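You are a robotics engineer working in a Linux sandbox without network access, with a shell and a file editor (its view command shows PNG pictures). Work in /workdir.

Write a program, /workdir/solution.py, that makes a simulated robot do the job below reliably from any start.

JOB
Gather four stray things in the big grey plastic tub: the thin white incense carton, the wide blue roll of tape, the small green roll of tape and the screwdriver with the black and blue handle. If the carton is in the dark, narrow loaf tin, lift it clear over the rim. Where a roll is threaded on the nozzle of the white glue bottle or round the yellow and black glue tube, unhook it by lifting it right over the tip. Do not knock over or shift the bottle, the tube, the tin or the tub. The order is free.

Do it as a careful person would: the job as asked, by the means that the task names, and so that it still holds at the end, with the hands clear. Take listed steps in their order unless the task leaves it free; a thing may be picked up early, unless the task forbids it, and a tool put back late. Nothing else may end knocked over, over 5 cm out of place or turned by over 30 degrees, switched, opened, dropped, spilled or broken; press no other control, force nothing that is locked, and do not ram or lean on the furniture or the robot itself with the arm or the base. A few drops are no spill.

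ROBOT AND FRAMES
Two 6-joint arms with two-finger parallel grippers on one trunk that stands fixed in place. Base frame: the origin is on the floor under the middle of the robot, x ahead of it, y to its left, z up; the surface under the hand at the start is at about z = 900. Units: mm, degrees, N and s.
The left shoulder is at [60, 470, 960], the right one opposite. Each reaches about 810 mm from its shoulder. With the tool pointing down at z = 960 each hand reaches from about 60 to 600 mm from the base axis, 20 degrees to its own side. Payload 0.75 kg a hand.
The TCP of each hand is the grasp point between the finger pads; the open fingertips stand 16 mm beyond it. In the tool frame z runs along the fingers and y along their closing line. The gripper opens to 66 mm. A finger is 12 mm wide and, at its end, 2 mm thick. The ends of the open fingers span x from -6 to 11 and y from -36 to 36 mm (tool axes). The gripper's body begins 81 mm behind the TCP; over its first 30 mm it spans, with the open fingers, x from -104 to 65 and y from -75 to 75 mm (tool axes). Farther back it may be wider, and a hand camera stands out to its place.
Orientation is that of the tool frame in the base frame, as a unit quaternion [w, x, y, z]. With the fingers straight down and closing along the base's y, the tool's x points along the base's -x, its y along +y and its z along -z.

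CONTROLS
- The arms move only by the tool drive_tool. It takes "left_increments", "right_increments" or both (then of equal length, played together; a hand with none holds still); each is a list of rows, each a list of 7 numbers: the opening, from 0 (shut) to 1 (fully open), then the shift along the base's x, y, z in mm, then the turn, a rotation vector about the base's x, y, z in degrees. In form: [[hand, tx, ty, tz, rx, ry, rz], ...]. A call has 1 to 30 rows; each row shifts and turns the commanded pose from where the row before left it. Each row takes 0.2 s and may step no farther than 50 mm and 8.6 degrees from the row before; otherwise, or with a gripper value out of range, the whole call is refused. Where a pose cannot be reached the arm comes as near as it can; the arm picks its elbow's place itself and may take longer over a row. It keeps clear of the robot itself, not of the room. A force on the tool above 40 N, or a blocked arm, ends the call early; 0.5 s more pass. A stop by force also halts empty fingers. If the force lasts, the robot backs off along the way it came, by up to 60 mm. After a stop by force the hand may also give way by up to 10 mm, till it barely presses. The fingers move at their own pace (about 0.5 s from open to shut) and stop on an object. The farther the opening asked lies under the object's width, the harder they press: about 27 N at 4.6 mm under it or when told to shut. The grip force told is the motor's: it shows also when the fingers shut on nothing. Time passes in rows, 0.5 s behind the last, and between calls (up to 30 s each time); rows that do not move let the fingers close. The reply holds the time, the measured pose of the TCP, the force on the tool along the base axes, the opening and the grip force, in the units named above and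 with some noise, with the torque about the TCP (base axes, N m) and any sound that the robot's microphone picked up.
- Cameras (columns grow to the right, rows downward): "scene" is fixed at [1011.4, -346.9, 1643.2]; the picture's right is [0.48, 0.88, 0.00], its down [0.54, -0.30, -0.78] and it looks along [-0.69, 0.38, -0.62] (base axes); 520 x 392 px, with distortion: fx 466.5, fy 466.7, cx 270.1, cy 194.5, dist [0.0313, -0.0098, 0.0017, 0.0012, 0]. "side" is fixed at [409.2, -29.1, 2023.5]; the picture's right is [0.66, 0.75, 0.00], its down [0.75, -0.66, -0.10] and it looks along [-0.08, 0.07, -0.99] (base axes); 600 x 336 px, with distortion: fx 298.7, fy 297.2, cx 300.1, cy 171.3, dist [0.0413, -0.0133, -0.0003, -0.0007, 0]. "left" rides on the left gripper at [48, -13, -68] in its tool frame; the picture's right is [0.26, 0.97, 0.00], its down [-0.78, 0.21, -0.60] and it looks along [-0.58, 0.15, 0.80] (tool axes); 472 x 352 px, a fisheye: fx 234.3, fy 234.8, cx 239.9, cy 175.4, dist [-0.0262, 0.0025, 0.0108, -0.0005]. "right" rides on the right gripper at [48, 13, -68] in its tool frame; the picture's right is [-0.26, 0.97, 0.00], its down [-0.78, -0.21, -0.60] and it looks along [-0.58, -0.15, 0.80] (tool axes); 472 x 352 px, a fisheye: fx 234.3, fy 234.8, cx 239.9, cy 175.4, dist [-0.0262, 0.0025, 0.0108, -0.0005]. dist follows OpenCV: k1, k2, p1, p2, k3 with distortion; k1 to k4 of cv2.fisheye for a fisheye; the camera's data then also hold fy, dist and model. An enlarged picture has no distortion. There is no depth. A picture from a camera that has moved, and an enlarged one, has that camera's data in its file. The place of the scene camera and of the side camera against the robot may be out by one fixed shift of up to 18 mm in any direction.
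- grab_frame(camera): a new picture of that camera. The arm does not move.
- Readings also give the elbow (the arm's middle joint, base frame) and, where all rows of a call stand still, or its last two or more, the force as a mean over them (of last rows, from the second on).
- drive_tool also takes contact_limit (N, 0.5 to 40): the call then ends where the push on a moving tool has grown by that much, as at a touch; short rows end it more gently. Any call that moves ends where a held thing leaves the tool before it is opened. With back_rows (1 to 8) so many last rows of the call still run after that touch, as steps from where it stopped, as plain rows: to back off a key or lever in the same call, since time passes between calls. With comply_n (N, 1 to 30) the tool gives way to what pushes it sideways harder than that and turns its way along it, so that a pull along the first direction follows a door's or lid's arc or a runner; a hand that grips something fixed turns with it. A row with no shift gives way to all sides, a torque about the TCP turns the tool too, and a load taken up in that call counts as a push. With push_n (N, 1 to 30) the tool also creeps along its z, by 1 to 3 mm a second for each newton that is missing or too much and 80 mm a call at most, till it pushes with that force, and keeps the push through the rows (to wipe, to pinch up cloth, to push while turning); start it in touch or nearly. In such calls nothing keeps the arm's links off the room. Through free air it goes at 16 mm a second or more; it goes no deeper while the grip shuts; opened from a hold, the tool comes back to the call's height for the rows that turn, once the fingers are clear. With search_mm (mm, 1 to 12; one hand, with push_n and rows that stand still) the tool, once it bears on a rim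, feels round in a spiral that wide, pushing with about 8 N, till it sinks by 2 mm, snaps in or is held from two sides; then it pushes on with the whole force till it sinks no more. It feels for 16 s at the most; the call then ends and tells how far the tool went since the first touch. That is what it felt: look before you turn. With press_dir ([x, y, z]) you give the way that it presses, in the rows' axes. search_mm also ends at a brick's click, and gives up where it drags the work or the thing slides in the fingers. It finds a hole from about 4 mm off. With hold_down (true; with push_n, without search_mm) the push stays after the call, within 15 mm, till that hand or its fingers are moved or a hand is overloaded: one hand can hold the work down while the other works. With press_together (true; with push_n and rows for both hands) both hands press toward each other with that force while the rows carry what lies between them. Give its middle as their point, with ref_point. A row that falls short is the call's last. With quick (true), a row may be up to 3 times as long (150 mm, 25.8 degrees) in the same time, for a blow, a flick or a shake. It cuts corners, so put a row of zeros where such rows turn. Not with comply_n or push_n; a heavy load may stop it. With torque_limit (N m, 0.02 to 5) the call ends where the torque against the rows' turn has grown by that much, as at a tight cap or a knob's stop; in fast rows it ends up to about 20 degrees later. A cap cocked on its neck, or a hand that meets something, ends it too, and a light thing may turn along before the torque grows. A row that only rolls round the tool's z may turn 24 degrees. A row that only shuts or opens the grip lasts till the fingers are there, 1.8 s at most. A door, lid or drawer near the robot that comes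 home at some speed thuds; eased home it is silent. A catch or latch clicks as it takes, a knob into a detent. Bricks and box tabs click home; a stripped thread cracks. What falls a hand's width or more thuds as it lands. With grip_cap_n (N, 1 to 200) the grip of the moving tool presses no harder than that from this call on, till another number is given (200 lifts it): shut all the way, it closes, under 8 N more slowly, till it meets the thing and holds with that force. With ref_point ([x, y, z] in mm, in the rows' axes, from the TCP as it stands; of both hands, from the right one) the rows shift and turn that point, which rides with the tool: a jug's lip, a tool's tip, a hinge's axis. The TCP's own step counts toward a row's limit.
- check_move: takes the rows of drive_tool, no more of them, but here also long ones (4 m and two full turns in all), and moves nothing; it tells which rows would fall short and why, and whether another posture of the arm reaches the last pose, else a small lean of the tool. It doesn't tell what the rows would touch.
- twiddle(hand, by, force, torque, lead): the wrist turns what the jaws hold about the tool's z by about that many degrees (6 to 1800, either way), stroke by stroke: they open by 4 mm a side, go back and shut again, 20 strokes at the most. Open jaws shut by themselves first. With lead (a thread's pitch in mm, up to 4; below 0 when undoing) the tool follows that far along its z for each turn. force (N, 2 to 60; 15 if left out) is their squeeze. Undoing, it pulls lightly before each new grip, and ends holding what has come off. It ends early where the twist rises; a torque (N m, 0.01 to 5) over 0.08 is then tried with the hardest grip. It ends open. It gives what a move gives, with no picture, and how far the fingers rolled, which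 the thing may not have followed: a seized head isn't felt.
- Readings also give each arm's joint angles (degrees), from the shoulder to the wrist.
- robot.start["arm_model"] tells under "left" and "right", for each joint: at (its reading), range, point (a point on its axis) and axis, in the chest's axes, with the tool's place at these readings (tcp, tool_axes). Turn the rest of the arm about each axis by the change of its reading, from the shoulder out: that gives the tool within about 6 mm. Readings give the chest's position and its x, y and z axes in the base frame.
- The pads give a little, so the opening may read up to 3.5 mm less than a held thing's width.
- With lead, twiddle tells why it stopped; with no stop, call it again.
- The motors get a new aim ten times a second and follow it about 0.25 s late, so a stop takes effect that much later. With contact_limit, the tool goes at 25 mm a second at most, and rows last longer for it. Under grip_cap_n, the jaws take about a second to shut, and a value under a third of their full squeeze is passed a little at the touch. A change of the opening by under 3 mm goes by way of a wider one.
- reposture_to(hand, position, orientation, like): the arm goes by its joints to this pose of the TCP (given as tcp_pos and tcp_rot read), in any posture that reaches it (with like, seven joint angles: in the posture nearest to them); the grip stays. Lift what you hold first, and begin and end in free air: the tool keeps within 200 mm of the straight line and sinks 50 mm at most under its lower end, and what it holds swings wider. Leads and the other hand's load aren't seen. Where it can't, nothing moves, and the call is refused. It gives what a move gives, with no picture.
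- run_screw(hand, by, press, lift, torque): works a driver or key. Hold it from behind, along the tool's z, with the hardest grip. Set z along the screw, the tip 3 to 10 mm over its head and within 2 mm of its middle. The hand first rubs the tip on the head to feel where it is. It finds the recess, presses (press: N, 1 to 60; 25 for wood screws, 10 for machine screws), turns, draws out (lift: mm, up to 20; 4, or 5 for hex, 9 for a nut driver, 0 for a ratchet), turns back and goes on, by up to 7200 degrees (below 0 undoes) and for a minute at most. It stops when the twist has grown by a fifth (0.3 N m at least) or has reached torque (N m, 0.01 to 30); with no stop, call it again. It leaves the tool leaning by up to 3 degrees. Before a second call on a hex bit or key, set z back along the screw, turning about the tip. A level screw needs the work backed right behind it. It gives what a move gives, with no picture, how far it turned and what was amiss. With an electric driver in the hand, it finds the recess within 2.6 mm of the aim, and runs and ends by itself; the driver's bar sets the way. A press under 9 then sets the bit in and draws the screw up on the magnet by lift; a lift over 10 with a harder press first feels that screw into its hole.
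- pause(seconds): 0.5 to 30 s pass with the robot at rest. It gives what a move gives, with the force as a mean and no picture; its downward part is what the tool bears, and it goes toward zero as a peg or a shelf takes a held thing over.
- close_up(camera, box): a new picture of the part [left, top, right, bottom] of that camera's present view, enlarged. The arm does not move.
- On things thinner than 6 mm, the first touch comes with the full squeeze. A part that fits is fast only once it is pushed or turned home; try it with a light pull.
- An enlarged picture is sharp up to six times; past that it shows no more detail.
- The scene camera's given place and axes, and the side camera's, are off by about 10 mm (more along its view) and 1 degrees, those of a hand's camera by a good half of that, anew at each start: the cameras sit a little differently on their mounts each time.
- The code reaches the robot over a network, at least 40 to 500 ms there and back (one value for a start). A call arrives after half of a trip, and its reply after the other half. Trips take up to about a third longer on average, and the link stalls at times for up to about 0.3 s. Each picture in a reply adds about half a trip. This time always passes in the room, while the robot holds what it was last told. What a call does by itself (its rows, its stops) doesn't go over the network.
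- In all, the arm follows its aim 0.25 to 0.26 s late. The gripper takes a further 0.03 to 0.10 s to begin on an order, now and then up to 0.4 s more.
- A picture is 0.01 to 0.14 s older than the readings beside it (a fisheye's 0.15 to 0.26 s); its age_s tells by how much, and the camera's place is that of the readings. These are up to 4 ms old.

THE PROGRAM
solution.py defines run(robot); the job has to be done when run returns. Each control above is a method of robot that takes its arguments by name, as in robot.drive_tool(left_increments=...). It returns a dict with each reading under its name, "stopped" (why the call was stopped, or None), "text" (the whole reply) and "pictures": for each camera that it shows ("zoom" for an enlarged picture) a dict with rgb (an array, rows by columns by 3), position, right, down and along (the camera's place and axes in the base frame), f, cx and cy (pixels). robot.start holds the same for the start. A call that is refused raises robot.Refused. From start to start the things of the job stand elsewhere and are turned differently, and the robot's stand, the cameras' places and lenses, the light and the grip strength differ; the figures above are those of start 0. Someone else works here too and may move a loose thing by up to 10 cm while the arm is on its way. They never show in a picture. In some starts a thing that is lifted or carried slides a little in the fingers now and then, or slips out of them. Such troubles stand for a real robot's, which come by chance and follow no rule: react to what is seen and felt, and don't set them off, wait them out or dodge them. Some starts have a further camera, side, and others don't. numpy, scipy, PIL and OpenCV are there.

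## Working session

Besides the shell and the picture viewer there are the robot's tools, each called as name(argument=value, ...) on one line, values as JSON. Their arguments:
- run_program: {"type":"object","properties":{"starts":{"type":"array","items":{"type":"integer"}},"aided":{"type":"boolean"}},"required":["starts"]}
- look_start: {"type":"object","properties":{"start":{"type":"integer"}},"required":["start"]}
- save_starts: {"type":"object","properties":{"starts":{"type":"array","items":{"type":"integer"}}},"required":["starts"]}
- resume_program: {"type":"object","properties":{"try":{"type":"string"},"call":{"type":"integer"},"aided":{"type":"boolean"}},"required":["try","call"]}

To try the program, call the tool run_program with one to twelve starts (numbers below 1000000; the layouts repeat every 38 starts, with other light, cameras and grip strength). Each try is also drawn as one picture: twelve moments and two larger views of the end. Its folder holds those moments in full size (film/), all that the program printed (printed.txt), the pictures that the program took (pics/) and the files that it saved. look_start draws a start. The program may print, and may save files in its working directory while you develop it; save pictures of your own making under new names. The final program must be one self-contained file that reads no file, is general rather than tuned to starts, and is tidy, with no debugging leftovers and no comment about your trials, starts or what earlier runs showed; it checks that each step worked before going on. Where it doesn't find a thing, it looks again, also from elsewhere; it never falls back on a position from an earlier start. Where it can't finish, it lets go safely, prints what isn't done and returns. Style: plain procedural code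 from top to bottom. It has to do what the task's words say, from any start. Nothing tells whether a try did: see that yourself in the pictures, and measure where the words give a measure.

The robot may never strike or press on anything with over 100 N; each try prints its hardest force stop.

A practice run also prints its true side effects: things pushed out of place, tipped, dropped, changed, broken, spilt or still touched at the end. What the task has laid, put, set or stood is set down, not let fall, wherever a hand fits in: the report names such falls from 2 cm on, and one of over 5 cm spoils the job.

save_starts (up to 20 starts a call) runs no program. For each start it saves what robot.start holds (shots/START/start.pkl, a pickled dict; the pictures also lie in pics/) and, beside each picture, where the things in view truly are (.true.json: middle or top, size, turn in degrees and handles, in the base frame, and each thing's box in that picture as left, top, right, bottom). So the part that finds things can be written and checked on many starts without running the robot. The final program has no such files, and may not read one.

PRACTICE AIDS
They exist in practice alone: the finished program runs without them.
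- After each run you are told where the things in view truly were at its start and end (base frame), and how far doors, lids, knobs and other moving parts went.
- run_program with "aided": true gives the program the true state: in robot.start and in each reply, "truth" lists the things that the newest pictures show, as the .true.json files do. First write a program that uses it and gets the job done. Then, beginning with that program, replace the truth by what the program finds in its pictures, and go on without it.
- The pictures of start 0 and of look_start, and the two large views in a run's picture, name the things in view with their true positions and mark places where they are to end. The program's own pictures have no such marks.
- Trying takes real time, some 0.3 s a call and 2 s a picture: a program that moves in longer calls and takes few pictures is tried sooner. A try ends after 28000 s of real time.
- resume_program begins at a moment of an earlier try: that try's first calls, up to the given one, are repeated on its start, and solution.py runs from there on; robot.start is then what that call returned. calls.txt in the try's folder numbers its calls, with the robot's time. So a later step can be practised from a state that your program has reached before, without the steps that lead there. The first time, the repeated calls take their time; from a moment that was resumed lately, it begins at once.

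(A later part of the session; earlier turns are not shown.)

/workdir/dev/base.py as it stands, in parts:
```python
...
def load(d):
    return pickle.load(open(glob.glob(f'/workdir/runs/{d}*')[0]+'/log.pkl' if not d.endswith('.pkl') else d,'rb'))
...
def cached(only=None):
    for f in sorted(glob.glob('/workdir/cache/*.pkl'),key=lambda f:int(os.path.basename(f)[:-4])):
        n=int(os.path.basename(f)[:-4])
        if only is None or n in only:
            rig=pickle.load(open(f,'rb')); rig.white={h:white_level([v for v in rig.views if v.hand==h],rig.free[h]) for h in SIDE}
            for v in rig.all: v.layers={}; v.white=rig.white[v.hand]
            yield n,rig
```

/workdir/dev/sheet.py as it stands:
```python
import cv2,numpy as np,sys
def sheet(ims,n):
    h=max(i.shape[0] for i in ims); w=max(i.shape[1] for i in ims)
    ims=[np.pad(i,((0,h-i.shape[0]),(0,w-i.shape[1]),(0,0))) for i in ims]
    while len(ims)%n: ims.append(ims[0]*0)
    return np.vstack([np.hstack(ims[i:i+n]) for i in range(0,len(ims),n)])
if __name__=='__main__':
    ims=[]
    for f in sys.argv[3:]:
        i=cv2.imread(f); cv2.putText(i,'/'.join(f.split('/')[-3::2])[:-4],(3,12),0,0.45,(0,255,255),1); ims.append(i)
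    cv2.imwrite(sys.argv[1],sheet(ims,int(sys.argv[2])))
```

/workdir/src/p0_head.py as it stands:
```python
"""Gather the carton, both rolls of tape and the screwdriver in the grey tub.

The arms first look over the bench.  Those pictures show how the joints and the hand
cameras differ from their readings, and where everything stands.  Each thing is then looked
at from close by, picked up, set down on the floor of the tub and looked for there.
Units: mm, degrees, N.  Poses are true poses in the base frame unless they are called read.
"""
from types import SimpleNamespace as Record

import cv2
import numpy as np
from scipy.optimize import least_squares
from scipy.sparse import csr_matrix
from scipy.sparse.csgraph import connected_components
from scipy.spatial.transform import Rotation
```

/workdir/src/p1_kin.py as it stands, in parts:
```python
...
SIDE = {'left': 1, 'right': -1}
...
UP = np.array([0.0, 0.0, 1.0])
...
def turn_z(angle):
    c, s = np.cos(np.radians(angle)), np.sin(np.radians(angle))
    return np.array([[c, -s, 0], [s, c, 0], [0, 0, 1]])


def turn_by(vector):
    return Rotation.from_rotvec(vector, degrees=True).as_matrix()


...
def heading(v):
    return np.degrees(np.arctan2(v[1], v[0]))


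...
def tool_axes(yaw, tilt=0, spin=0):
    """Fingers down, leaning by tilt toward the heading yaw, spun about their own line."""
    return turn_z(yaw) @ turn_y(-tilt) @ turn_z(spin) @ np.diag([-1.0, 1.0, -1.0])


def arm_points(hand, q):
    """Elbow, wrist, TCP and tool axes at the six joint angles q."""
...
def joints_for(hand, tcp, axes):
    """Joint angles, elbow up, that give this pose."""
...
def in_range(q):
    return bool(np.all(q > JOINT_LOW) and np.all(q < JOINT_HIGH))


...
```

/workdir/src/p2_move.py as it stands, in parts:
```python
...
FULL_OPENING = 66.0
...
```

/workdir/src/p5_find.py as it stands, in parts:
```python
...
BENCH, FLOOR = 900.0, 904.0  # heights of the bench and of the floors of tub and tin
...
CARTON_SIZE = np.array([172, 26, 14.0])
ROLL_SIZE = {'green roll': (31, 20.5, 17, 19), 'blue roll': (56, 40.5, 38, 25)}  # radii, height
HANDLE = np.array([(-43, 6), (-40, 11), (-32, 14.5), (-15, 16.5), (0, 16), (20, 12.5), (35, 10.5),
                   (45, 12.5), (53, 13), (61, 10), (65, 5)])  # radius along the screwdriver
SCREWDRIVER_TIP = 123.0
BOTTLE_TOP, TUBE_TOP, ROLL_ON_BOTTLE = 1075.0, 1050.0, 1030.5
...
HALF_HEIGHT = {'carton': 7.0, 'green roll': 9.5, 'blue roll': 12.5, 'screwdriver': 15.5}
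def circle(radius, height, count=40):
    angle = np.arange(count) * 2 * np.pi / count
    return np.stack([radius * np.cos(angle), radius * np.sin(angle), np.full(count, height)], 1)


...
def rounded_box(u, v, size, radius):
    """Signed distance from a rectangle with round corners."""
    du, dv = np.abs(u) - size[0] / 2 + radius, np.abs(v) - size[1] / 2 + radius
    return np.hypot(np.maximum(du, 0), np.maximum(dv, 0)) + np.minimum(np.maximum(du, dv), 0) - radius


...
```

```bash
cd /workdir; cat dev/table.py; python dev/table.py 2>&1 | head -60; ls shots | head -50; ls runs; cat dev/x2.py
```

```text
import json,glob,pickle,sys,os
names=['scrap tub','loaf tin','incense box','glue bottle','insulating tape','contact glue tube','masking tape','bit screwdriver']
for s in sorted(int(os.path.basename(p)) for p in glob.glob('shots/*')):
    th={}
    for f in glob.glob(f'shots/{s}/pics/*.true.json'):
        for t in json.load(open(f))['things']: th[t['name']]=t
    print(s, ' | '.join((f"{n.split()[0][:4]} {th[n]['centre'][0]:.0f},{th[n]['centre'][1]:.0f},{th[n]['centre'][2]:.0f} y{th[n]['yaw']:.0f} t{th[n]['tilt']:.0f}" if n in th else n+' --') for n in names), [n for n in th if n not in names and n not in ('13 amp fuse','small heating element')])
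0 scra 380,-100,945 y-90 t0 | loaf 365,140,935 y3 t0 | ince 349,139,911 y-87 t90 | glue 454,-334,987 y-115 t0 | insu 454,-334,1030 y-115 t0 | cont 330,-340,975 y-90 t0 | mask 340,-357,912 y-90 t0 | bit 572,353,914 y108 t92 []
1 scra 380,-50,945 y-90 t0 | loaf 365,195,935 y0 t0 | ince 349,195,911 y-90 t90 | glue 457,-336,987 y105 t0 | insu 457,-336,1030 y106 t0 | cont 330,-290,975 y-90 t0 | mask 340,-307,912 y-90 t0 | bit 572,403,914 y108 t92 ['support batten']
2 scra 380,0,945 y-90 t0 | loaf 361,259,935 y-175 t0 | ince 377,260,911 y95 t90 | glue 455,-236,987 y121 t0 | insu 455,-236,1030 y122 t0 | cont 330,-240,975 y-90 t0 | mask 340,-257,912 y-90 t0 | bit 572,453,914 y108 t92 ['support batten', 'flat bit', 'impact driver']
3 scra 380,-50,945 y-90 t0 | loaf 365,195,935 y0 t0 | ince 349,195,911 y-90 t90 | glue 459,-341,987 y-124 t0 | insu 459,-341,1030 y-124 t0 | cont 330,-290,975 y-90 t0 | mask 340,-307,912 y-90 t0 | bit 572,403,914 y108 t92 []
4 scra 380,-100,945 y-90 t0 | loaf 365,145,935 y0 t0 | ince 349,145,911 y-90 t90 | glue 437,-318,987 y79 t0 | insu 437,-318,1030 y80 t0 | cont 330,-340,975 y-90 t0 | mask 340,-357,912 y-90 t0 | bit 572,353,914 y108 t92 []
5 scra 430,0,945 y-90 t0 | loaf 415,245,935 y0 t0 | ince 399,245,911 y-90 t90 | glue 495,-307,987 y85 t0 | insu 495,-307,1030 y85 t0 | cont 380,-240,975 y-90 t0 | mask 390,-257,912 y-90 t0 | bit 622,453,914 y108 t92 ['support batten', 'flat bit']
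6 scra 380,0,945 y-90 t0 | loaf 368,231,935 y-1 t0 | ince 352,231,911 y-91 t90 | glue 451,-303,987 y75 t0 | insu 451,-303,1030 y75 t0 | cont 330,-240,975 y-90 t0 | mask 340,-257,912 y-90 t0 | bit 572,453,914 y108 t92 ['support batten', 'flat bit', 'red lead plug', 'black test lead']
7 scra 480,0,945 y-90 t0 | loaf 465,245,935 y0 t0 | ince 449,245,911 y-90 t90 | glue 548,-206,987 y-119 t0 | insu 548,-206,1030 y-119 t0 | cont 430,-240,975 y-90 t0 | mask 440,-257,912 y-90 t0 | bit 672,453,914 y108 t92 ['support batten', 'flat bit']
8 scra 380,-50,945 y-90 t0 | loaf 365,195,935 y0 t0 | ince 349,195,911 y-90 t90 | glue 460,-316,987 y-90 t0 | insu 460,-316,1030 y-90 t0 | cont 330,-290,975 y-90 t0 | mask 340,-307,912 y-90 t0 | bit 572,403,914 y108 t92 ['flat bit', 'support batten']
9 scra 480,-50,945 y-90 t0 | loaf 465,195,935 y0 t0 | ince 449,195,911 y-90 t90 | glue 542,-278,987 y91 t0 | insu 542,-278,1030 y92 t0 | cont 430,-290,975 y-90 t0 | mask 440,-307,912 y-90 t0 | bit 672,403,914 y108 t92 ['flat bit']
10 scra 430,-50,945 y-90 t0 | loaf 415,195,935 y0 t0 | ince 399,195,911 y-90 t90 | glue 513,-296,987 y-179 t0 | insu 513,-296,1030 y-178 t0 | cont 380,-290,975 y-90 t0 | mask 390,-307,912 y-90 t0 | bit 622,403,914 y108 t92 ['flat bit', 'support batten']
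11 scra 480,-100,945 y-90 t0 | loaf 445,150,935 y170 t0 | ince 461,147,911 y80 t90 | glue 555,-371,987 y-94 t0 | insu 555,-371,1030 y-94 t0 | cont 430,-340,975 y-90 t0 | mask 440,-357,912 y-90 t0 | bit 672,353,914 y108 t92 []
12 scra 480,-100,945 y-90 t0 | loaf 465,145,935 y0 t0 | ince 449,145,911 y-90 t90 | glue 567,-407,987 y-103 t0 | insu 567,-407,1030 y-102 t0 | cont 430,-340,975 y-90 t0 | mask 440,-357,912 y-90 t0 | bit 672,353,914 y108 t92 []
13 scra 430,-100,945 y-90 t0 | loaf 415,145,935 y0 t0 | ince 399,145,911 y-90 t90 | glue 503,-415,987 y-85 t0 | insu 503,-415,1030 y-85 t0 | cont 380,-340,975 y-90 t0 | mask 390,-357,912 y-90 t0 | bit 622,353,914 y108 t92 []
14 scra 430,-50,945 y-90 t0 | loaf 415,195,935 y0 t0 | ince 399,195,911 y-90 t90 | glue 509,-249,987 y-174 t0 | insu 509,-249,1030 y-174 t0 | cont 380,-290,975 y-90 t0 | mask 390,-307,912 y-90 t0 | bit 622,403,914 y108 t92 []
15 scra 430,-50,945 y-90 t0 | loaf 415,195,935 y0 t0 | ince 399,195,911 y-90 t90 | glue 508,-329,987 y-1 t0 | insu 508,-329,1030 y-1 t0 | cont 380,-290,975 y-90 t0 | mask 390,-307,912 y-90 t0 | bit 622,403,914 y108 t92 []
16 scra 355,-100,945 y-88 t0 | loaf 365,145,935 y0 t0 | ince 349,145,911 y-90 t90 | glue 437,-386,987 y95 t0 | insu 437,-386,1030 y95 t0 | cont 330,-340,975 y-90 t0 | mask 340,-357,912 y-90 t0 | bit 572,353,914 y108 t92 []
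17 scra 353,-80,945 y86 t0 | loaf 365,195,935 y0 t0 | ince 349,195,911 y-90 t90 | glue 458,-298,987 y143 t0 | insu 458,-298,1030 y143 t0 | cont 330,-290,975 y-90 t0 | mask 340,-307,912 y-90 t0 | bit 572,403,914 y108 t92 []
18 scra 480,0,945 y-90 t0 | loaf 448,250,935 y3 t0 | ince 432,249,911 y-87 t90 | glue 568,-237,987 y-75 t0 | insu 568,-237,1030 y-74 t0 | cont 430,-240,975 y-90 t0 | mask 440,-257,912 y-90 t0 | bit 672,453,914 y108 t92 ['support batten', 'flat bit']
19 scra 430,-50,945 y-90 t0 | loaf 415,195,935 y0 t0 | ince 399,195,911 y-90 t90 | glue 509,-248,987 y161 t0 | insu 509,-248,1030 y161 t0 | cont 380,-290,975 y-90 t0 | mask 390,-307,912 y-90 t0 | bit 622,403,914 y108 t92 ['support batten']
20 scra 430,-50,945 y-90 t0 | loaf 415,195,935 y0 t0 | ince 399,195,911 y-90 t90 | glue 494,-323,987 y6 t0 | insu 494,-323,1030 y6 t0 | cont 380,-290,975 y-90 t0 | mask 390,-307,912 y-90 t0 | bit 622,403,914 y108 t92 ['support batten']
21 scra 380,-100,945 y-90 t0 | loaf 365,145,935 y0 t0 | ince 349,145,911 y-90 t90 | glue 437,-344,987 y92 t0 | insu 437,-344,1030 y92 t0 | cont 330,-340,975 y-90 t0 | mask 340,-357,912 y-90 t0 | bit 572,353,914 y108 t92 []
22 scra 380,-100,945 y-90 t0 | loaf 365,145,935 y0 t0 | ince 349,145,911 y-90 t90 | glue 452,-424,987 y-141 t0 | insu 452,-424,1030 y-141 t0 | cont 330,-340,975 y-90 t0 | mask 340,-357,912 y-90 t0 | bit 572,353,914 y108 t92 []
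23 scra 380,-100,945 y-90 t0 | loaf 365,145,935 y0 t0 | ince 349,145,911 y-90 t90 | glue 461,-416,987 y91 t0 | insu 461,-416,1030 y91 t0 | cont 330,-340,975 y-90 t0 | mask 340,-357,912 y-90 t0 | bit 572,353,914 y108 t92 []
24 scra 430,-50,945 y-90 t0 | loaf 415,195,935 y0 t0 | ince 399,195,911 y-90 t90 | glue 504,-364,987 y22 t0 | insu 504,-364,1030 y22 t0 | cont 380,-290,975 y-90 t0 | mask 390,-307,912 y-90 t0 | bit 622,403,914 y108 t92 []
25 scra 480,-50,945 y-90 t0 | loaf 445,198,935 y6 t0 | ince 429,196,911 y-84 t90 | glue 550,-270,987 y99 t0 | insu 550,-270,1030 y99 t0 | cont 430,-290,975 y-90 t0 | mask 440,-307,912 y-90 t0 | bit 672,403,914 y108 t92 ['flat bit']
26 scra 430,-100,945 y-90 t0 | loaf 415,145,935 y0 t0 | ince 399,145,911 y-90 t90 | glue 513,-387,987 y110 t0 | insu 513,-387,1030 y110 t0 | cont 380,-340,975 y-90 t0 | mask 390,-357,912 y-90 t0 | bit 622,353,914 y108 t92 []
27 scra 480,-50,945 y-90 t0 | loaf 465,195,935 y0 t0 | ince 449,195,911 y-90 t90 | glue 536,-270,987 y-88 t0 | insu 536,-270,1030 y-88 t0 | cont 430,-290,975 y-90 t0 | mask 440,-307,912 y-90 t0 | bit 672,403,914 y108 t92 []
28 scra 401,6,945 y-86 t0 | loaf 415,245,935 y0 t0 | ince 399,245,911 y-90 t90 | glue 508,-254,987 y141 t0 | insu 508,-254,1030 y141 t0 | cont 380,-240,975 y-90 t0 | mask 390,-257,912 y-90 t0 | bit 622,453,914 y108 t92 ['support batten', 'flat bit']
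29 scra 480,-50,945 y-90 t0 | loaf 465,195,935 y0 t0 | ince 449,195,911 y-90 t90 | glue 540,-380,987 y75 t0 | insu 540,-380,1030 y75 t0 | cont 430,-290,975 y-90 t0 | mask 440,-307,912 y-90 t0 | bit 672,403,914 y108 t92 []
30 scra 380,-100,945 y-90 t0 | loaf 360,160,935 y-180 t0 | ince 376,160,911 y90 t90 | glue 461,-353,987 y57 t0 | insu 461,-353,1030 y57 t0 | cont 330,-340,975 y-90 t0 | mask 340,-357,912 y-90 t0 | bit 572,353,914 y108 t92 []
31 scra 430,0,945 y-90 t0 | loaf 415,245,935 y0 t0 | ince 399,245,911 y-90 t90 | glue 509,-288,987 y107 t0 | insu 509,-288,1030 y107 t0 | cont 380,-240,975 y-90 t0 | mask 390,-257,912 y-90 t0 | bit 622,453,914 y108 t92 ['support batten', 'flat bit']
32 scra 430,0,945 y-90 t0 | loaf 426,241,935 y-5 t0 | ince 410,242,911 y-94 t90 | glue 497,-345,987 y-29 t0 | insu 497,-345,1030 y-29 t0 | cont 380,-240,975 y-90 t0 | mask 390,-257,912 y-90 t0 | bit 622,453,914 y108 t92 ['support batten', 'flat bit']
33 scra 430,-50,945 y-90 t0 | loaf 415,195,935 y0 t0 | ince 399,195,911 y-90 t90 | glue 499,-314,987 y138 t0 | insu 499,-314,1030 y138 t0 | cont 380,-290,975 y-90 t0 | mask 390,-307,912 y-90 t0 | bit 622,403,914 y108 t92 []
34 scra 430,-100,945 y-90 t0 | loaf 410,149,935 y-10 t0 | ince 394,152,911 y-99 t90 | glue 497,-334,987 y125 t0 | insu 497,-334,1030 y125 t0 | cont 380,-340,975 y-90 t0 | mask 390,-357,912 y-90 t0 | bit 622,353,914 y108 t92 []
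35 scra 380,-50,945 y-90 t0 | loaf 379,192,935 y-5 t0 | ince 363,193,911 y-95 t90 | glue 457,-360,987 y-92 t0 | insu 457,-360,1030 y-92 t0 | cont 330,-290,975 y-90 t0 | mask 340,-307,912 y-90 t0 | bit 572,403,914 y108 t92 ['support batten']
36 scra 380,-100,945 y-90 t0 | loaf 365,145,935 y0 t0 | ince 349,145,911 y-90 t90 | glue 471,-373,987 y-80 t0 | insu 471,-373,1030 y-79 t0 | cont 330,-340,975 y-90 t0 | mask 340,-357,912 y-90 t0 | bit 572,353,914 y108 t92 []
37 scra 480,-50,945 y-90 t0 | loaf 473,182,935 y-179 t0 | ince 489,182,911 y91 t90 | glue 552,-333,987 y-126 t0 | insu 552,-333,1030 y-126 t0 | cont 430,-290,975 y-90 t0 | mask 440,-307,912 y-90 t0 | bit 672,403,914 y108 t92 []
0
1
10
11
12
13
14
15
16
17
18
19
2
20
21
22
23
24
25
26
27
28
29
3
30
31
32
33
34
35
36
37
4
5
6
7
8
9
003_start0
004_start0
005_start0
005_start9
006_start0
007_start11
007_start2
008_start11
009_start0
009_start10
009_start12
009_start16
009_start17
009_start18
009_start22
009_start28
009_start34
009_start37
009_start4
009_start7
def run(robot):
    rig = new_rig(robot); h='right'
    for hand in SIDE: reposture(rig, hand, posture(hand, *PARKED))
    q=posture(h, -15, 450, 1050, 20, 0); reposture(rig,h,q); p,R=tool_pose(h,q); p=p.copy()
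    def raw(d,n=1,still=2,tag=''):
        nonlocal p
        d=np.array(d,float)
        r=robot.drive_tool(right_increments=[[1,*(d/n).tolist(),0,0,0]]*n+[[1,0,0,0,0,0,0]]*still); p=p+d
        print(tag,d,n,np.array(r['right_tcp_pos'])-p,read_joints(r,h)-joints_for(h,p,R))
    for i in range(4): raw([0,0,0])
    raw([0,0,0],20); raw([0,0,0],20)
    for i in range(8): raw([0,2,0])
    for i in range(8): raw([0,-2,0])
    for i in range(4): raw([0,-10,0],20)
    for i in range(4): raw([0,20,0],1)
    for i in range(2): raw([0,0,0])
    for i in range(6): raw([0,0,-10],4)
    for i in range(6): raw([0,0,10],4)
```

View /workdir/start0/pics/000_scene.png

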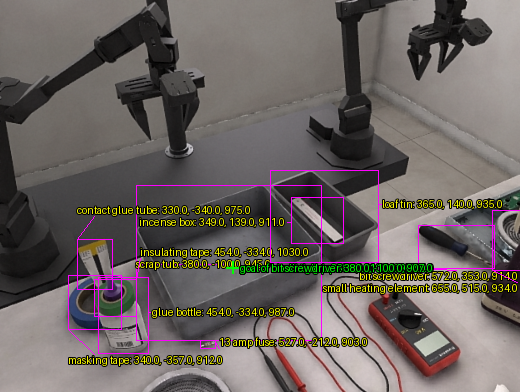

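```bash
cd /workdir; python - <<'E'
import json,glob
th={}
for s in (0,2,5,6,7):
  for f in glob.glob(f'shots/{s}/pics/*.true.json'):
    j=json.load(open(f))
    for t in j['things']: th.setdefault(t['name'],(s,t))
for n,(s,t) in th.items(): print(s,{k:v for k,v in t.items() if k!='box'})
print([k for k in j])
E
python - <<'E'
exec(open('/workdir/dev/base.py').read())
for n,rig in cached([0,7]):
    print(n, {k:(np.round(v['centre']),v['size'],round(v['yaw'])) for k,v in rig.truth.items()}); print(rig.points.shape)
E
```

```text
0 {'name': 'incense box', 'centre': [349.0, 139.0, 911.0], 'size': [26.0, 14.0, 172.0], 'yaw': -87.0, 'tilt': 90, 'foot_top_z': [904.0, 918.0]}
0 {'name': 'scrap tub', 'centre': [380.0, -100.0, 945.0], 'size': [300.0, 250.0, 90.0], 'yaw': -90.0, 'tilt': 0, 'foot_top_z': [900.0, 990.0]}
0 {'name': 'insulating tape', 'centre': [454.0, -334.0, 1030.0], 'size': [62.0, 62.0, 19.0], 'yaw': -115.0, 'tilt': 0, 'foot_top_z': [1021.0, 1040.0]}
0 {'name': 'masking tape', 'centre': [340.0, -357.0, 912.0], 'size': [112.0, 112.0, 25.0], 'yaw': -90.0, 'tilt': 0, 'foot_top_z': [900.0, 925.0]}
0 {'name': 'bit screwdriver', 'centre': [572.0, 353.0, 914.0], 'size': [33.0, 33.0, 166.0], 'yaw': 108.0, 'tilt': 92, 'foot_top_z': [891.0, 938.0]}
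0 {'name': 'contact glue tube', 'centre': [330.0, -340.0, 975.0], 'size': [48.0, 31.0, 150.0], 'yaw': -90.0, 'tilt': 0, 'foot_top_z': [900.0, 1050.0]}
0 {'name': 'glue bottle', 'centre': [454.0, -334.0, 987.0], 'size': [66.0, 42.0, 175.0], 'yaw': -115.0, 'tilt': 0, 'foot_top_z': [900.0, 1075.0]}
0 {'name': 'loaf tin', 'centre': [365.0, 140.0, 935.0], 'size': [250.0, 130.0, 70.0], 'yaw': 3.0, 'tilt': 0, 'foot_top_z': [900.0, 970.0]}
0 {'name': '13 amp fuse', 'centre': [527.0, -212.0, 903.0], 'size': [6.0, 6.0, 25.0], 'yaw': -10.0, 'tilt': 90, 'foot_top_z': [899.0, 907.0]}
0 {'name': 'small heating element', 'centre': [655.0, 515.0, 934.0], 'size': [200.0, 165.0, 29.0], 'yaw': 80.0, 'tilt': 4, 'foot_top_z': [911.0, 957.0]}
2 {'name': 'support batten', 'centre': [555.0, -580.0, 922.0], 'size': [360.0, 68.0, 44.0], 'yaw': -90.0, 'tilt': 0, 'foot_top_z': [900.0, 944.0]}
2 {'name': 'flat bit', 'centre': [547.0, -353.0, 903.0], 'size': [7.0, 6.0, 24.0], 'yaw': -50.0, 'tilt': 92, 'foot_top_z': [899.0, 906.0]}
2 {'name': 'impact driver', 'centre': [740.0, 434.0, 1039.0], 'size': [95.0, 223.0, 113.0], 'yaw': -67.0, 'tilt': 90, 'foot_top_z': [927.0, 1150.0]}
6 {'name': 'red lead plug', 'centre': [623.0, 208.0, 943.0], 'size': [10.0, 18.0, 18.0], 'yaw': -90.0, 'tilt': 0, 'foot_top_z': [934.0, 952.0]}
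6 {'name': 'black test lead', 'centre': [607.0, 102.0, 905.0], 'corners': [[761.0, 100.0, 902.0], [610.0, 232.0, 944.0], [514.0, 188.0, 902.0], [565.0, -33.0, 902.0]], 'top_z': 944.0}
['time_s', 'things']Traceback (most recent call last):
  File "<stdin>", line 3, in <module>
KeyError: 'size'
```

```bash
cd /workdir; python - <<'E'
exec(open('/workdir/dev/base.py').read())
for n,rig in cached([7]):
    ims=[v.rgb for v in rig.views]
    rows=[np.hstack(ims[i:i+4]) for i in (0,8,16,24)]
    cv2.imwrite('view/a.png',np.vstack(rows)[...,::-1])
E
```

```text
(no output)
```

View /workdir/view/a.png

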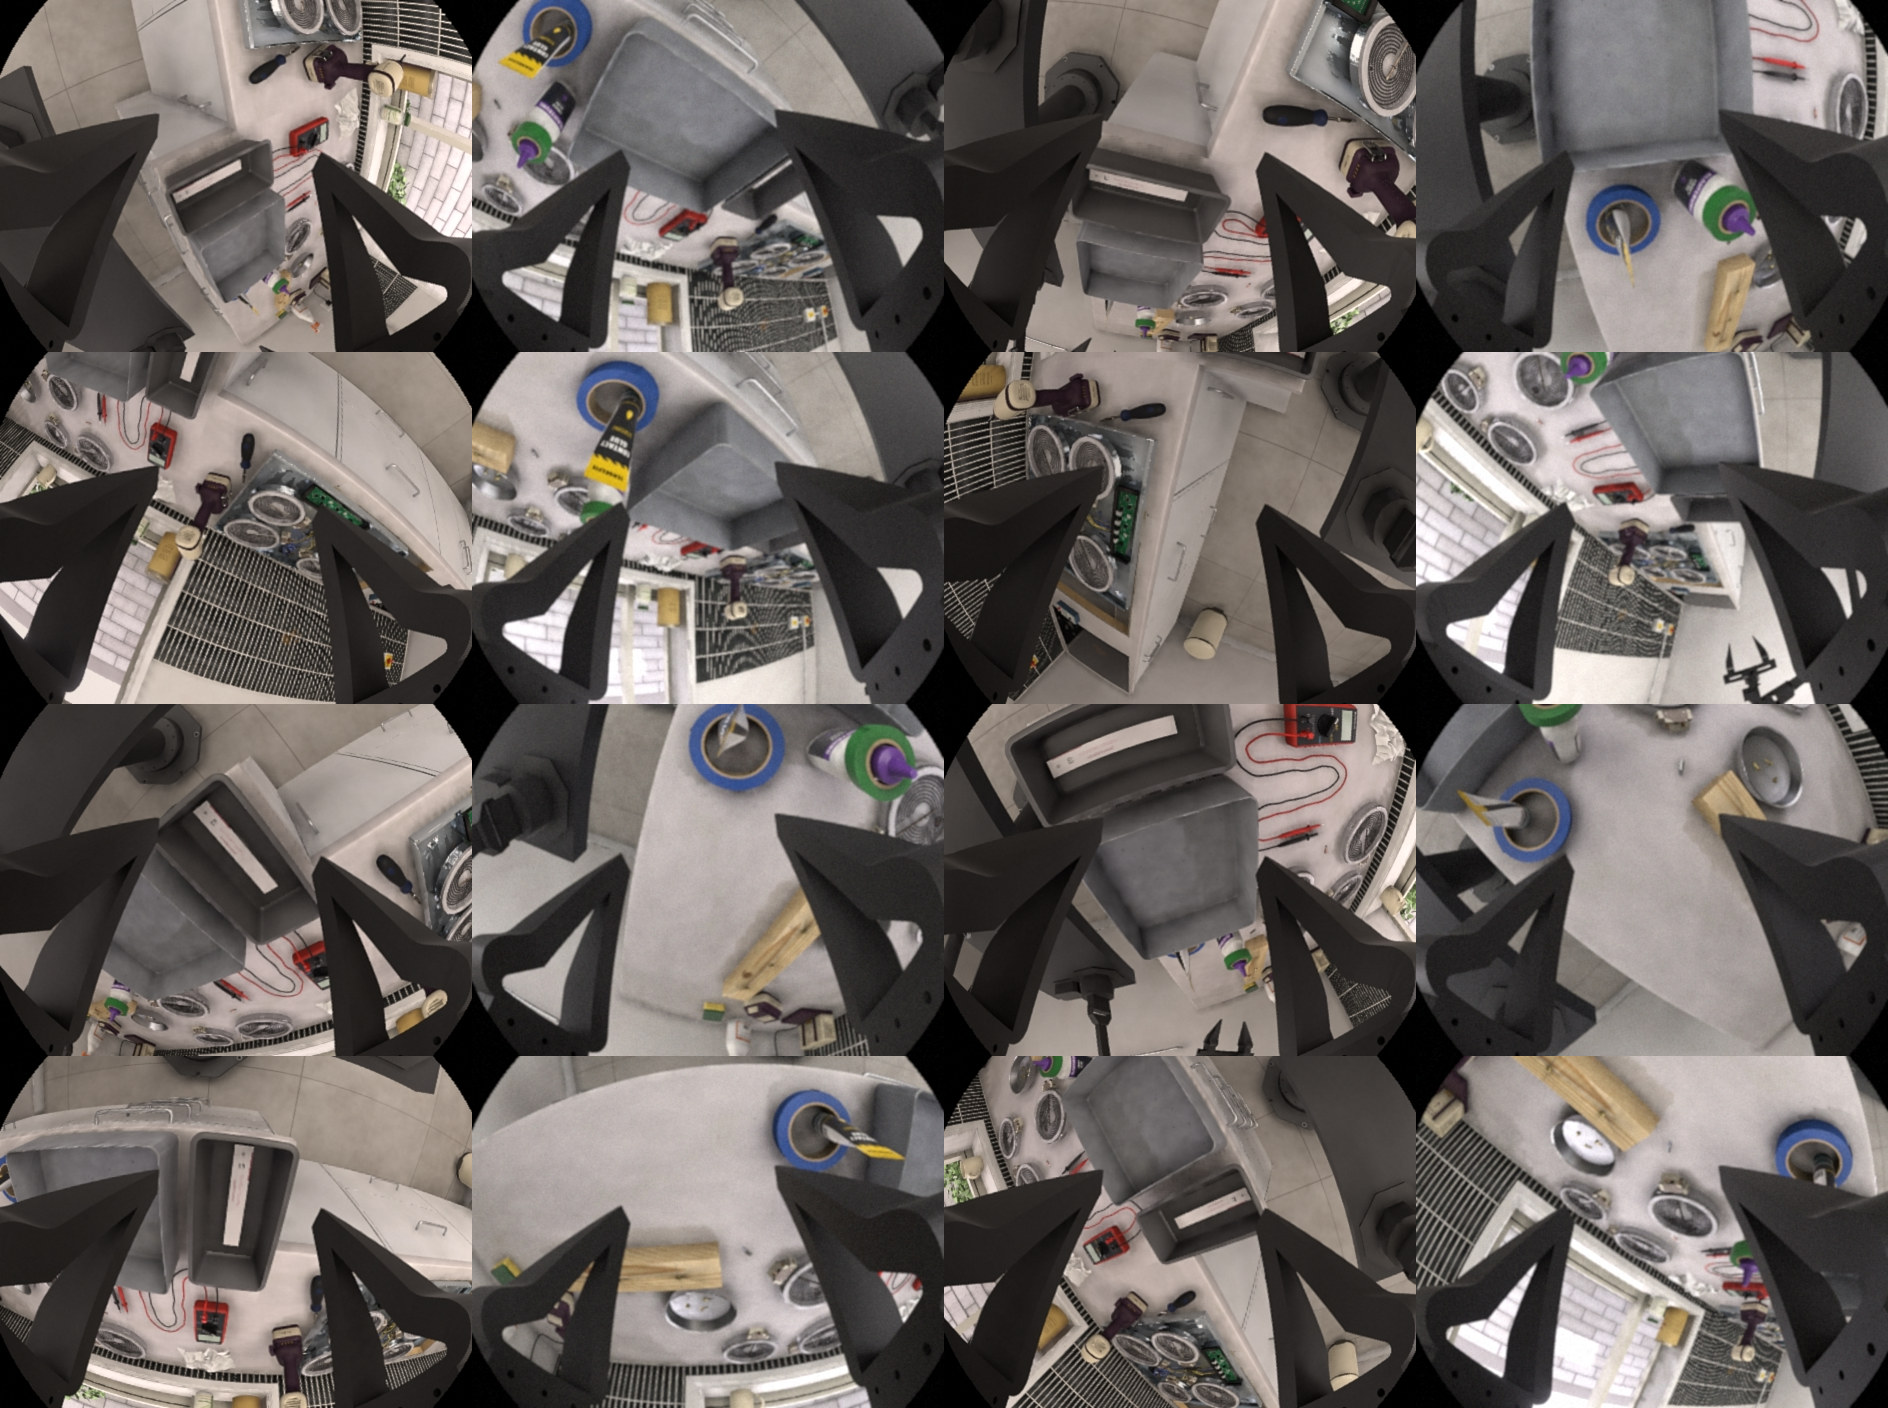

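```bash
cd /workdir; cat > src/p6_plan.py <<'E'
# ---------------------------------------------------------------- room for the hand and its load

# Cuts through a finger: z, least and greatest x, inner and outer y beyond half the opening.
FINGER = np.array([(16, 3, 8, 0, 2), (8, -2, 10, 0.7, 4.7), (0, -6, 11, 1.4, 7.5), (-17, -14, 15, 3, 14.5),
                   (-37, -23, 21, 4.7, 23.5), (-48, -27, 30, 5.7, 26), (-72, -20, 21, 6.5, 26)])
HAND_BOXES = [((-19, 30), (-76, 76), (-97, -72)), ((-33, 15), (-20, 20), (-130, -97)),
              ((-70, -33), (-15, 15), (-135, -112)), ((-112, -62), (-24, 24), (-138, -92)),
              ((30, 67), (-28, 28), (-94, -68))]
WALLS = {'tub': ((242, 289), (246, 296)), 'tin': ((212, 88), (243, 123))}  # sizes at floor and rim
TOP = {'tub': 990.0, 'tin': 970.0, 'bottle': 1075.0, 'tube': 1050.0}
BOTTLE_STEPS = [(33, 1008), (27, 1015), (21, 1019), (14.5, 1048), (7, 1062), (4, 1075)]  # radius, top


def box_skin(box, spacing=13):
    lines = [np.linspace(low, high, int((high - low) / spacing) + 2) for low, high in box]
    points = np.stack(np.meshgrid(*lines), -1).reshape(-1, 3)
    return points[(points[:, :, None] == np.array(box)).any((1, 2))]


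HAND_SKIN = np.vstack([box_skin(box) for box in HAND_BOXES])


@cache
def finger_skin(opening):
    """Points on the fingers, in the tool frame, by finger, line along it and cut."""
    z = np.array([16, 12, 8, 4, 0, -5, -11, -17, -24, -31, -37, -43, -48, -60, -72])
    low, high, inner, outer = [np.interp(-z, -FINGER[:, 0], c) for c in FINGER.T[1:]]
    return np.array([[np.stack([x, side * (opening / 2 + y), z], 1)
                      for x in (low, (low + high) / 2, high) for y in (inner, outer)] for side in (-1, 1)])


@cache
def skin_of(kind):
    """Points on a thing, in its own frame."""
    if kind == 'carton':
        return box_skin(np.stack([-CARTON_SIZE, CARTON_SIZE], 1) / 2, 15)
    if kind == 'screwdriver':
        profile = [*HANDLE, *((along, 4) for along in range(75, SCREWDRIVER_TIP + 1, 12))]
        return np.vstack([circle(radius, along, 4) for along, radius in profile])[:, [2, 0, 1]]
    outer, _, hole, height = ROLL_SIZE[kind]
    return np.vstack([circle(radius, z, 24) for radius in (outer, hole) for z in (-height / 2, height / 2)])


def skin(thing):
    return thing.centre + skin_of(thing.kind) @ thing.axes.T


def extruded(across, along):
    return np.hypot(np.maximum(across, 0), np.maximum(along, 0)) + np.minimum(np.maximum(across, along), 0)


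def distance_from(thing, points):
    """Signed distance of points from a thing."""
    u, v, w = np.moveaxis((points - thing.centre) @ thing.axes, -1, 0)
    kind, z = thing.kind, points[..., 2]
    if kind in WALLS:
        size = [np.interp(z, (FLOOR, TOP[kind]), ends) for ends in zip(*WALLS[kind])]
        return extruded(np.abs(rounded_box(u, v, size, 14)) - 3, z - TOP[kind])
    if kind == 'bottle':
        return np.min([extruded(np.hypot(u, v) - radius, z - top) for radius, top in BOTTLE_STEPS], 0)
    if kind == 'tube':
        size = [np.interp(z, (935, TOP[kind]), (31, end)) for end in (4, 48)]
        return extruded(rounded_box(u, v, size, size[0] / 2), z - TOP[kind])
    if kind == 'carton':
        return extruded(rounded_box(u, v, CARTON_SIZE, 0), np.abs(w) - HALF_HEIGHT[kind])
    if kind == 'screwdriver':
        return extruded(np.hypot(v, w) - np.interp(u, *HANDLE.T), np.maximum(HANDLE[0, 0] - u, u - SCREWDRIVER_TIP))
    outer, _, hole, height = ROLL_SIZE[kind]
    return extruded(np.abs(np.hypot(u, v) - (outer + hole) / 2) - (outer - hole) / 2, np.abs(w) - height / 2)


def distance(rig, points, skip=None):
    """Distance of points from everything that stands on the bench but the thing to skip."""
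    low, high = points.reshape(-1, 3).min(0), points.reshape(-1, 3).max(0)
    nearest = np.full(points.shape[:-1], 60.0)
    for thing in rig.things.values():
        apart = np.linalg.norm((thing.centre - np.clip(thing.centre, low, high))[:2])
        if thing.kind != skip and apart < (250 if thing.kind in WALLS else 150):
            nearest = np.minimum(nearest, distance_from(thing, points))
    return nearest


def carried(load, tcp, axes):
    """A thing known in the tool frame, in the base frame."""
    return Record(kind=load.kind, centre=tcp + axes @ load.centre, axes=axes @ load.axes)


def as_load(thing, tcp, axes):
    return Record(kind=thing.kind, centre=(thing.centre - tcp) @ axes, axes=axes.T @ thing.axes)


def hand_room(rig, hand, tcp, axes, opening, skip=None):
    """Least distance of an arm from the things around it; negative if it cannot take this pose."""
    q = joints_for(hand, tcp, axes)
    if not in_range(q):
        return -50.0
    elbow, wrist, _, _ = arm_points(hand, q)
    links = np.vstack([np.linspace(elbow, wrist, 12), wrist + np.outer((25, 50), axes[:, 2])])
    body = np.vstack([tcp + HAND_SKIN @ axes.T, links])
    fingers = tcp + finger_skin(opening).reshape(-1, 3) @ axes.T
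    girth = np.repeat((3, 40, 0), (len(HAND_SKIN), len(links), len(fingers)))
    over_floor = (body[:, 2] - girth[:len(body)]).min() - FLOOR
    return min((distance(rig, np.vstack([body, fingers]), skip) - girth).min(), over_floor)


def load_room(rig, load, tcp, axes):
    return distance(rig, skin(carried(load, tcp, axes)), load.kind).min()


# ---------------------------------------------------------------- planning grasps, places and ways

PAD = np.array([3.5, 0.0, 4.0])  # the middle of the fingers' hold, in the tool frame
TIP_GAP = 2.5  # how far the fingertips stay over what a thing lies on
SAFE = 12.0  # more room than this is not sought


def peg_of(rig, thing):
    """The bottle or tube on which a roll is threaded, if any."""
    for peg in (rig.things.get('bottle'), rig.things.get('tube')):
        if peg and thing.kind in ROLL_SIZE:
            if np.linalg.norm((peg.centre - thing.centre)[:2]) < ROLL_SIZE[thing.kind][2]:
                return peg
    return None


def holds(rig, thing):
    """Ways to hold a thing: the point, the heading of the fingers' plane, the width and the opening."""
    if thing.kind not in ROLL_SIZE:
        width, openings, points = (26, (46, 38), (0, -15, 15)) if thing.kind == 'carton' else (32, (54, 44), (-3,))
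        return [(thing.centre + thing.axes[:, 0] * along, heading(thing.axes[:, 0]) + flip, width, opening)
                for along in points for flip in (0, 180) for opening in openings]
    outer, _, hole, _ = ROLL_SIZE[thing.kind]
    if 2 * outer < FULL_OPENING and peg_of(rig, thing):
        return [(thing.centre, yaw, 2 * outer, FULL_OPENING) for yaw in range(0, 360, 10)]
    return [(thing.centre + turn_z(yaw)[:, 1] * side * (outer + hole) / 2, yaw, outer - hole, outer - hole + 16)
            for yaw in range(0, 360, 15) for side in (-1, 1)]


def grasps_of(rig, thing):
    """Every grasp that is in reach and has room, best first."""
    base, grasps = skin(thing)[:, 2].min(), []
    for (point, yaw, width, opening), tilt, lean in product(holds(rig, thing), range(-30, 41, 10), (0, -7, 7)):
        axes = tool_axes(yaw, tilt) @ turn_by([lean, 0, 0])
        tcp = point - axes @ PAD
        tcp[2] += max(0, base + TIP_GAP - (tcp + finger_skin(width) @ axes.T)[..., 2].min())
        snug = opening - width < 8  # such a thing is entered from the side, where it is round
        back = -turn_z(yaw)[:, 0] * 45 if snug else UP * 45
        for hand in SIDE:
            room = hand_room(rig, hand, tcp, axes, opening, thing.kind)
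            if room > 0:
                room = min(room, *(hand_room(rig, hand, tcp + way, axes, opening, thing.kind)
                                   for way in (back, back + UP * 65)))
                q = joints_for(hand, tcp, axes)
                awkward = (abs(tilt - 10 * snug) / 12 + abs(lean) / 2 + abs(q[5]) / (20 if snug else 90)
                           + np.linalg.norm(point - thing.centre) / 8 - opening / 4)
                grasps.append(Record(hand=hand, tcp=tcp, axes=axes, width=width, opening=opening, back=back,
                                     room=room, awkward=awkward, load=as_load(thing, tcp, axes)))
    return sorted((g for g in grasps if g.room > 0), key=lambda g: g.awkward - min(g.room, SAFE))


def lift_way(rig, grasp, tcp, axes):
    """TCP positions that take a load up clear of what surrounds it, and the least room on the way."""
    thing = carried(grasp.load, tcp, axes)
    peg = peg_of(rig, thing)
    rise = (TOP[peg.kind] if peg else TOP['tub']) + 25 - skin(thing)[:, 2].min()
    swerves = np.vstack([np.zeros(3), circle(1.5, 0, 8), circle(4, 0, 8)]) + UP * 8
    way, least = [tcp], np.inf
    while way[-1][2] < tcp[2] + rise:
        rooms = [min(hand_room(rig, grasp.hand, way[-1] + s, axes, grasp.width, thing.kind),
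                     1.3 * load_room(rig, grasp.load, way[-1] + s, axes), 1.5 * SAFE) for s in swerves[:1]]
        if rooms[0] < 1.5 * SAFE:
            rooms = [min(hand_room(rig, grasp.hand, way[-1] + s, axes, grasp.width, thing.kind),
                         1.3 * load_room(rig, grasp.load, way[-1] + s, axes), 1.5 * SAFE) for s in swerves]
        best = np.argmax(rooms - 0.1 * np.linalg.norm(swerves[:, :2], axis=1))
        way.append(way[-1] + swerves[best])
        least = min(least, rooms[best] + max(0, 60 - (way[-1] - tcp)[2]) / 3)
    return np.array(way[1:]), least


def spots_for(rig, kind):
    """Poses on the tub's floor that are free for a thing, those that waste least room first."""
    tub, spots = rig.things['tub'], []
    steps = np.array(list(product(range(-108, 109, 9), range(-135, 136, 9), [0])))
    centres = (tub.centre + steps @ tub.axes.T) * [1, 1, 0] + UP * (FLOOR + HALF_HEIGHT[kind])
    for yaw in heading(tub.axes[:, 0]) + np.arange(0, 360, 15):
        points = centres[:, None] + skin_of(kind) @ turn_z(yaw).T
        room = distance(rig, points, kind).min(1)
        inner = (points[..., 1].max(1) - tub.centre[1] if kind in ROLL_SIZE else tub.centre[1] - points[..., 1].min(1))
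        spots += [Record(kind=kind, centre=c, axes=turn_z(yaw), room=r, waste=w / 30)
                  for c, r, w in zip(centres, room, inner) if r > 3]
    return sorted(spots, key=lambda spot: spot.waste - min(spot.room, SAFE))


def best_place(rig, grasp, spots):
    """The pose of the tool that sets its load down on the best of these spots."""
    best = Record(merit=-np.inf, room=-np.inf)
    for spot in spots:
        if min(spot.room, SAFE) - spot.waste <= best.merit:
            break
        axes = spot.axes @ grasp.load.axes.T
        tcp = spot.centre - axes @ grasp.load.centre
        room = spot.room
        for rise in (0, 130, 65):
            if room > 0 and min(room, SAFE) - spot.waste > best.merit:
                room = min(room, hand_room(rig, grasp.hand, tcp + UP * rise, axes, grasp.opening, spot.kind))
        if room > 0 and min(room, SAFE) - spot.waste > best.merit:
            best = Record(tcp=tcp, axes=axes, spot=spot, room=room, merit=min(room, SAFE) - spot.waste)
    return best


def plan_grasp(rig, thing):
    """The grasp that leaves most room at the pick, in the lift and at the place; None if none does."""
    spots, places, best, best_merit = spots_for(rig, thing.kind), {}, None, -np.inf
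    for grasp in grasps_of(rig, thing):
        if min(grasp.room, SAFE) - grasp.awkward <= best_merit:
            break
        alike = (grasp.hand, *np.round(grasp.axes[2], 2), *np.round(grasp.load.centre / 8))
        if alike not in places:
            places[alike] = best_place(rig, grasp, spots).room
        room = min(grasp.room, places[alike], SAFE)
        if room - grasp.awkward > best_merit:
            room = min(room, lift_way(rig, grasp, grasp.tcp, grasp.axes)[1])
        if room > 0 and room - grasp.awkward > best_merit:
            best, best_merit = grasp, room - grasp.awkward
    return best


E
sed -i 's/^from types import SimpleNamespace as Record/from functools import cache\nfrom itertools import product\nfrom types import SimpleNamespace as Record/; /least_squares/d' src/p0_head.py
sed -i 's/^SCREWDRIVER_TIP = 123.0/SCREWDRIVER_TIP = 123/' src/p5_find.py
cat > dev/t_plan.py <<'E'
exec(open('/workdir/dev/base.py').read())
import json
NAME={'tub':'scrap tub','tin':'loaf tin','carton':'incense box','bottle':'glue bottle','green roll':'insulating tape','tube':'contact glue tube','blue roll':'masking tape','screwdriver':'bit screwdriver'}
def from_truth(T):
    out={}
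    for k,n in NAME.items():
        t=T[n]; c=np.array(t['centre'],float); y=t['yaw']
        y = y if k=='tin' else y-90 if k=='screwdriver' else y+90
        if k=='screwdriver': c=c-turn_z(y)[:,0]*40; c[2]=915.5
        out[k]=Record(kind=k,centre=c,axes=turn_z(y))
    return out
def layout(s):
    th={}
    for f in glob.glob(f'/workdir/shots/{s}/pics/*.true.json'):
        for t in json.load(open(f))['things']: th[t['name']]=t
    return from_truth(th)
if __name__=='__main__':
  for s in [int(a) for a in sys.argv[1:]] or range(38):
    rig=Record(things=layout(s)); out=[]
    for kind in ('blue roll','screwdriver','carton','green roll'):
        t0=time.time(); th=rig.things[kind]; g=plan_grasp(rig,th)
        if g is None: out.append(kind+' NONE'); continue
        lr=lift_way(rig,g,g.tcp,g.axes)[1]
        p=best_place(rig,g,spots_for(rig,kind))
        tilt=np.degrees(np.arcsin(-g.axes[2,0])); lean=np.degrees(np.arcsin(g.axes[2,1]))
        d=p.spot.centre-rig.things['tub'].centre
        out.append('%s %s y%4.0f t%3.0f l%2.0f o%d r%2.0f/%2.0f/%2.0f @%4.0f,%4.0f,%4.0f %2.0fs'%(kind[:2],g.hand[0],heading(-g.axes[:,0]),tilt,lean,g.opening,g.room,lr,p.room,d[0],d[1],heading(p.spot.axes[:,0]),time.time()-t0))
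        rig.things[kind]=p.spot
    print('%2d'%s,' | '.join(out),flush=True)
E
timeout 550 python dev/t_plan.py 0 6 7 12
```

```text
 0 bl r y  75 t 40 l 0 o34 r11/12/14 @ -45, -72,  90  2s | sc l y  18 t 30 l 0 o54 r20/18/13 @   0,  18, -60  3s | ca l y-177 t-10 l 7 o38 r 5/18/ 3 @ -72,  81, -90  3s | gr r y  20 t 10 l 0 o66 r10/15/15 @  72,   9, -45  3s
 6 bl r y  45 t 40 l 5 o34 r12/12/13 @  36, -27, -75  4s | sc l y  18 t -0 l 0 o54 r20/18/13 @ -36,  54,   0  1s | ca l y  -1 t -0 l 0 o46 r 3/18/ 1 @  27,  90,   0  2s | gr r y  20 t 10 l 0 o66 r10/15/13 @ -72, -54, -30  4sTraceback (most recent call last):
  File "/workdir/dev/t_plan.py", line 26, in <module>
    d=p.spot.centre-rig.things['tub'].centre
      ^^^^^^
AttributeError: 'types.SimpleNamespace' object has no attribute 'spot'
```

```bash
cd /workdir; cat > dev/t_feas.py <<'E'
exec(open('/workdir/dev/t_plan.py').read().split("if __name__")[0])
tiles=[]
for s in (12,7,0,2):
    rig=Record(things=layout(s)); tub=rig.things['tub']; row=[]
    for kind in ('blue roll','screwdriver','carton','green roll'):
        th=rig.things[kind]; G=[g for g in grasps_of(rig,th) if g.room>7]; seen={}; 
        for g in G:
            key=(g.hand, *np.round(g.axes[2], 2), *np.round(g.load.centre / 8))
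            seen.setdefault(key,g)
        print(s,kind,len(G),len(seen),sorted({(round(np.degrees(np.arcsin(-g.axes[2,0]))),round(np.degrees(np.arcsin(g.axes[2,1])))) for g in G}))
        im=np.full((400,400,3),255,np.uint8); P=lambda p:(int(200-(p[1]-tub.centre[1])*1.2),int(200-(p[0]-tub.centre[0])*1.2))
        cv2.rectangle(im,P(tub.centre+[119,142,0]),P(tub.centre-[119,142,0]),(0,0,0))
        spots=[sp for sp in spots_for(rig,kind) if sp.room>7]; rng=np.random.default_rng(0); n=0
        gs=list(seen.values())
        for i in range(9000):
            sp=spots[rng.integers(len(spots))]; g=gs[rng.integers(len(gs))]
            p=best_place(rig,g,[sp])
            if p.room>7:
                n+=1
                if kind in ROLL_SIZE: cv2.circle(im,P(sp.centre),2,(255,0,0),-1)
                else:
                    a,b=(-86,86) if kind=='carton' else (-43,123)
                    cv2.line(im,P(sp.centre+sp.axes[:,0]*a),P(sp.centre+sp.axes[:,0]*b),(200,200,200)); 
                    cv2.circle(im,P(sp.centre),2,(0,0,255),-1)
        cv2.putText(im,f'{s} {kind} {n}',(5,15),0,0.5,(0,0,0)); row.append(im)
    tiles.append(np.hstack(row))
cv2.imwrite('view/a.png',np.vstack(tiles))
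E
time timeout 550 python dev/t_feas.py
```

```text
12 blue roll 9 4 [(-30, 6), (40, -5), (40, 0), (40, 5)]
12 screwdriver 32 16 [(-30, -6), (-30, 0), (-30, 6), (-20, -7), (-20, 0), (-20, 7), (-10, 7), (20, -7), (20, 0), (20, 7), (30, -6), (30, 0), (30, 6), (40, -5), (40, 0), (40, 5)]
12 carton 36 13 [(-20, 0), (-10, 0), (0, 0), (10, 0), (20, 0)]
12 green roll 317 23 [(-30, -6), (-30, 0), (-30, 6), (-20, -7), (-20, 0), (-20, 7), (-10, -7), (-10, 7), (0, -7), (0, 0), (0, 7), (10, -7), (10, 0), (10, 7), (20, -7), (20, 0), (20, 7), (30, -6), (30, 0), (30, 6), (40, -5), (40, 0), (40, 5)]
7 blue roll 21 8 [(-30, 0), (-30, 6), (30, -6), (30, 6), (40, -5), (40, 0), (40, 5)]
7 screwdriver 36 18 [(-30, -6), (-30, 0), (-30, 6), (-20, -7), (-20, 0), (-20, 7), (-10, 0), (-10, 7), (10, -7), (20, -7), (20, 0), (20, 7), (30, -6), (30, 0), (30, 6), (40, -5), (40, 0), (40, 5)]
7 carton 43 14 [(-20, 0), (-10, 0), (0, 0), (10, 0), (20, 0)]
7 green roll 151 15 [(-30, -6), (-30, 0), (-30, 6), (10, -7), (10, 0), (10, 7), (20, -7), (20, 0), (20, 7), (30, -6), (30, 0), (30, 6), (40, -5), (40, 0), (40, 5)]
0 blue roll 13 6 [(-30, 0), (-30, 6), (30, -6), (40, -5), (40, 0), (40, 5)]
0 screwdriver 70 35 [(-30, -6), (-30, 0), (-30, 6), (-20, -7), (-20, 0), (-20, 7), (-10, -7), (-10, 0), (-10, 7), (0, -7), (0, 0), (0, 7), (10, -7), (10, 0), (10, 7), (20, -7), (20, 0), (20, 7), (30, -6), (30, 0), (30, 6), (40, -5), (40, 0), (40, 5)]
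0 carton 36 12 [(-10, 0), (0, 0), (10, 0), (20, 0)]
0 green roll 633 24 [(-30, -6), (-30, 0), (-30, 6), (-20, -7), (-20, 0), (-20, 7), (-10, -7), (-10, 0), (-10, 7), (0, -7), (0, 0), (0, 7), (10, -7), (10, 0), (10, 7), (20, -7), (20, 0), (20, 7), (30, -6), (30, 0), (30, 6), (40, -5), (40, 0), (40, 5)]
2 blue roll 12 5 [(-30, 6), (30, -6), (40, -5), (40, 0), (40, 5)]
2 screwdriver 68 34 [(-30, -6), (-30, 0), (-30, 6), (-20, -7), (-20, 0), (-20, 7), (-10, -7), (-10, 0), (-10, 7), (0, -7), (0, 0), (0, 7), (10, -7), (10, 0), (10, 7), (20, -7), (20, 0), (20, 7), (30, -6), (30, 0), (30, 6), (40, -5), (40, 0)]
2 carton 43 14 [(-20, 0), (-10, 0), (0, 0), (10, 0), (20, 0)]
2 green roll 544 24 [(-30, -6), (-30, 0), (-30, 6), (-20, -7), (-20, 0), (-20, 7), (-10, -7), (-10, 0), (-10, 7), (0, -7), (0, 0), (0, 7), (10, -7), (10, 0), (10, 7), (20, -7), (20, 0), (20, 7), (30, -6), (30, 0), (30, 6), (40, -5), (40, 0), (40, 5)]
real	0m56.330s
user	0m55.349s
sys	0m0.936s
```

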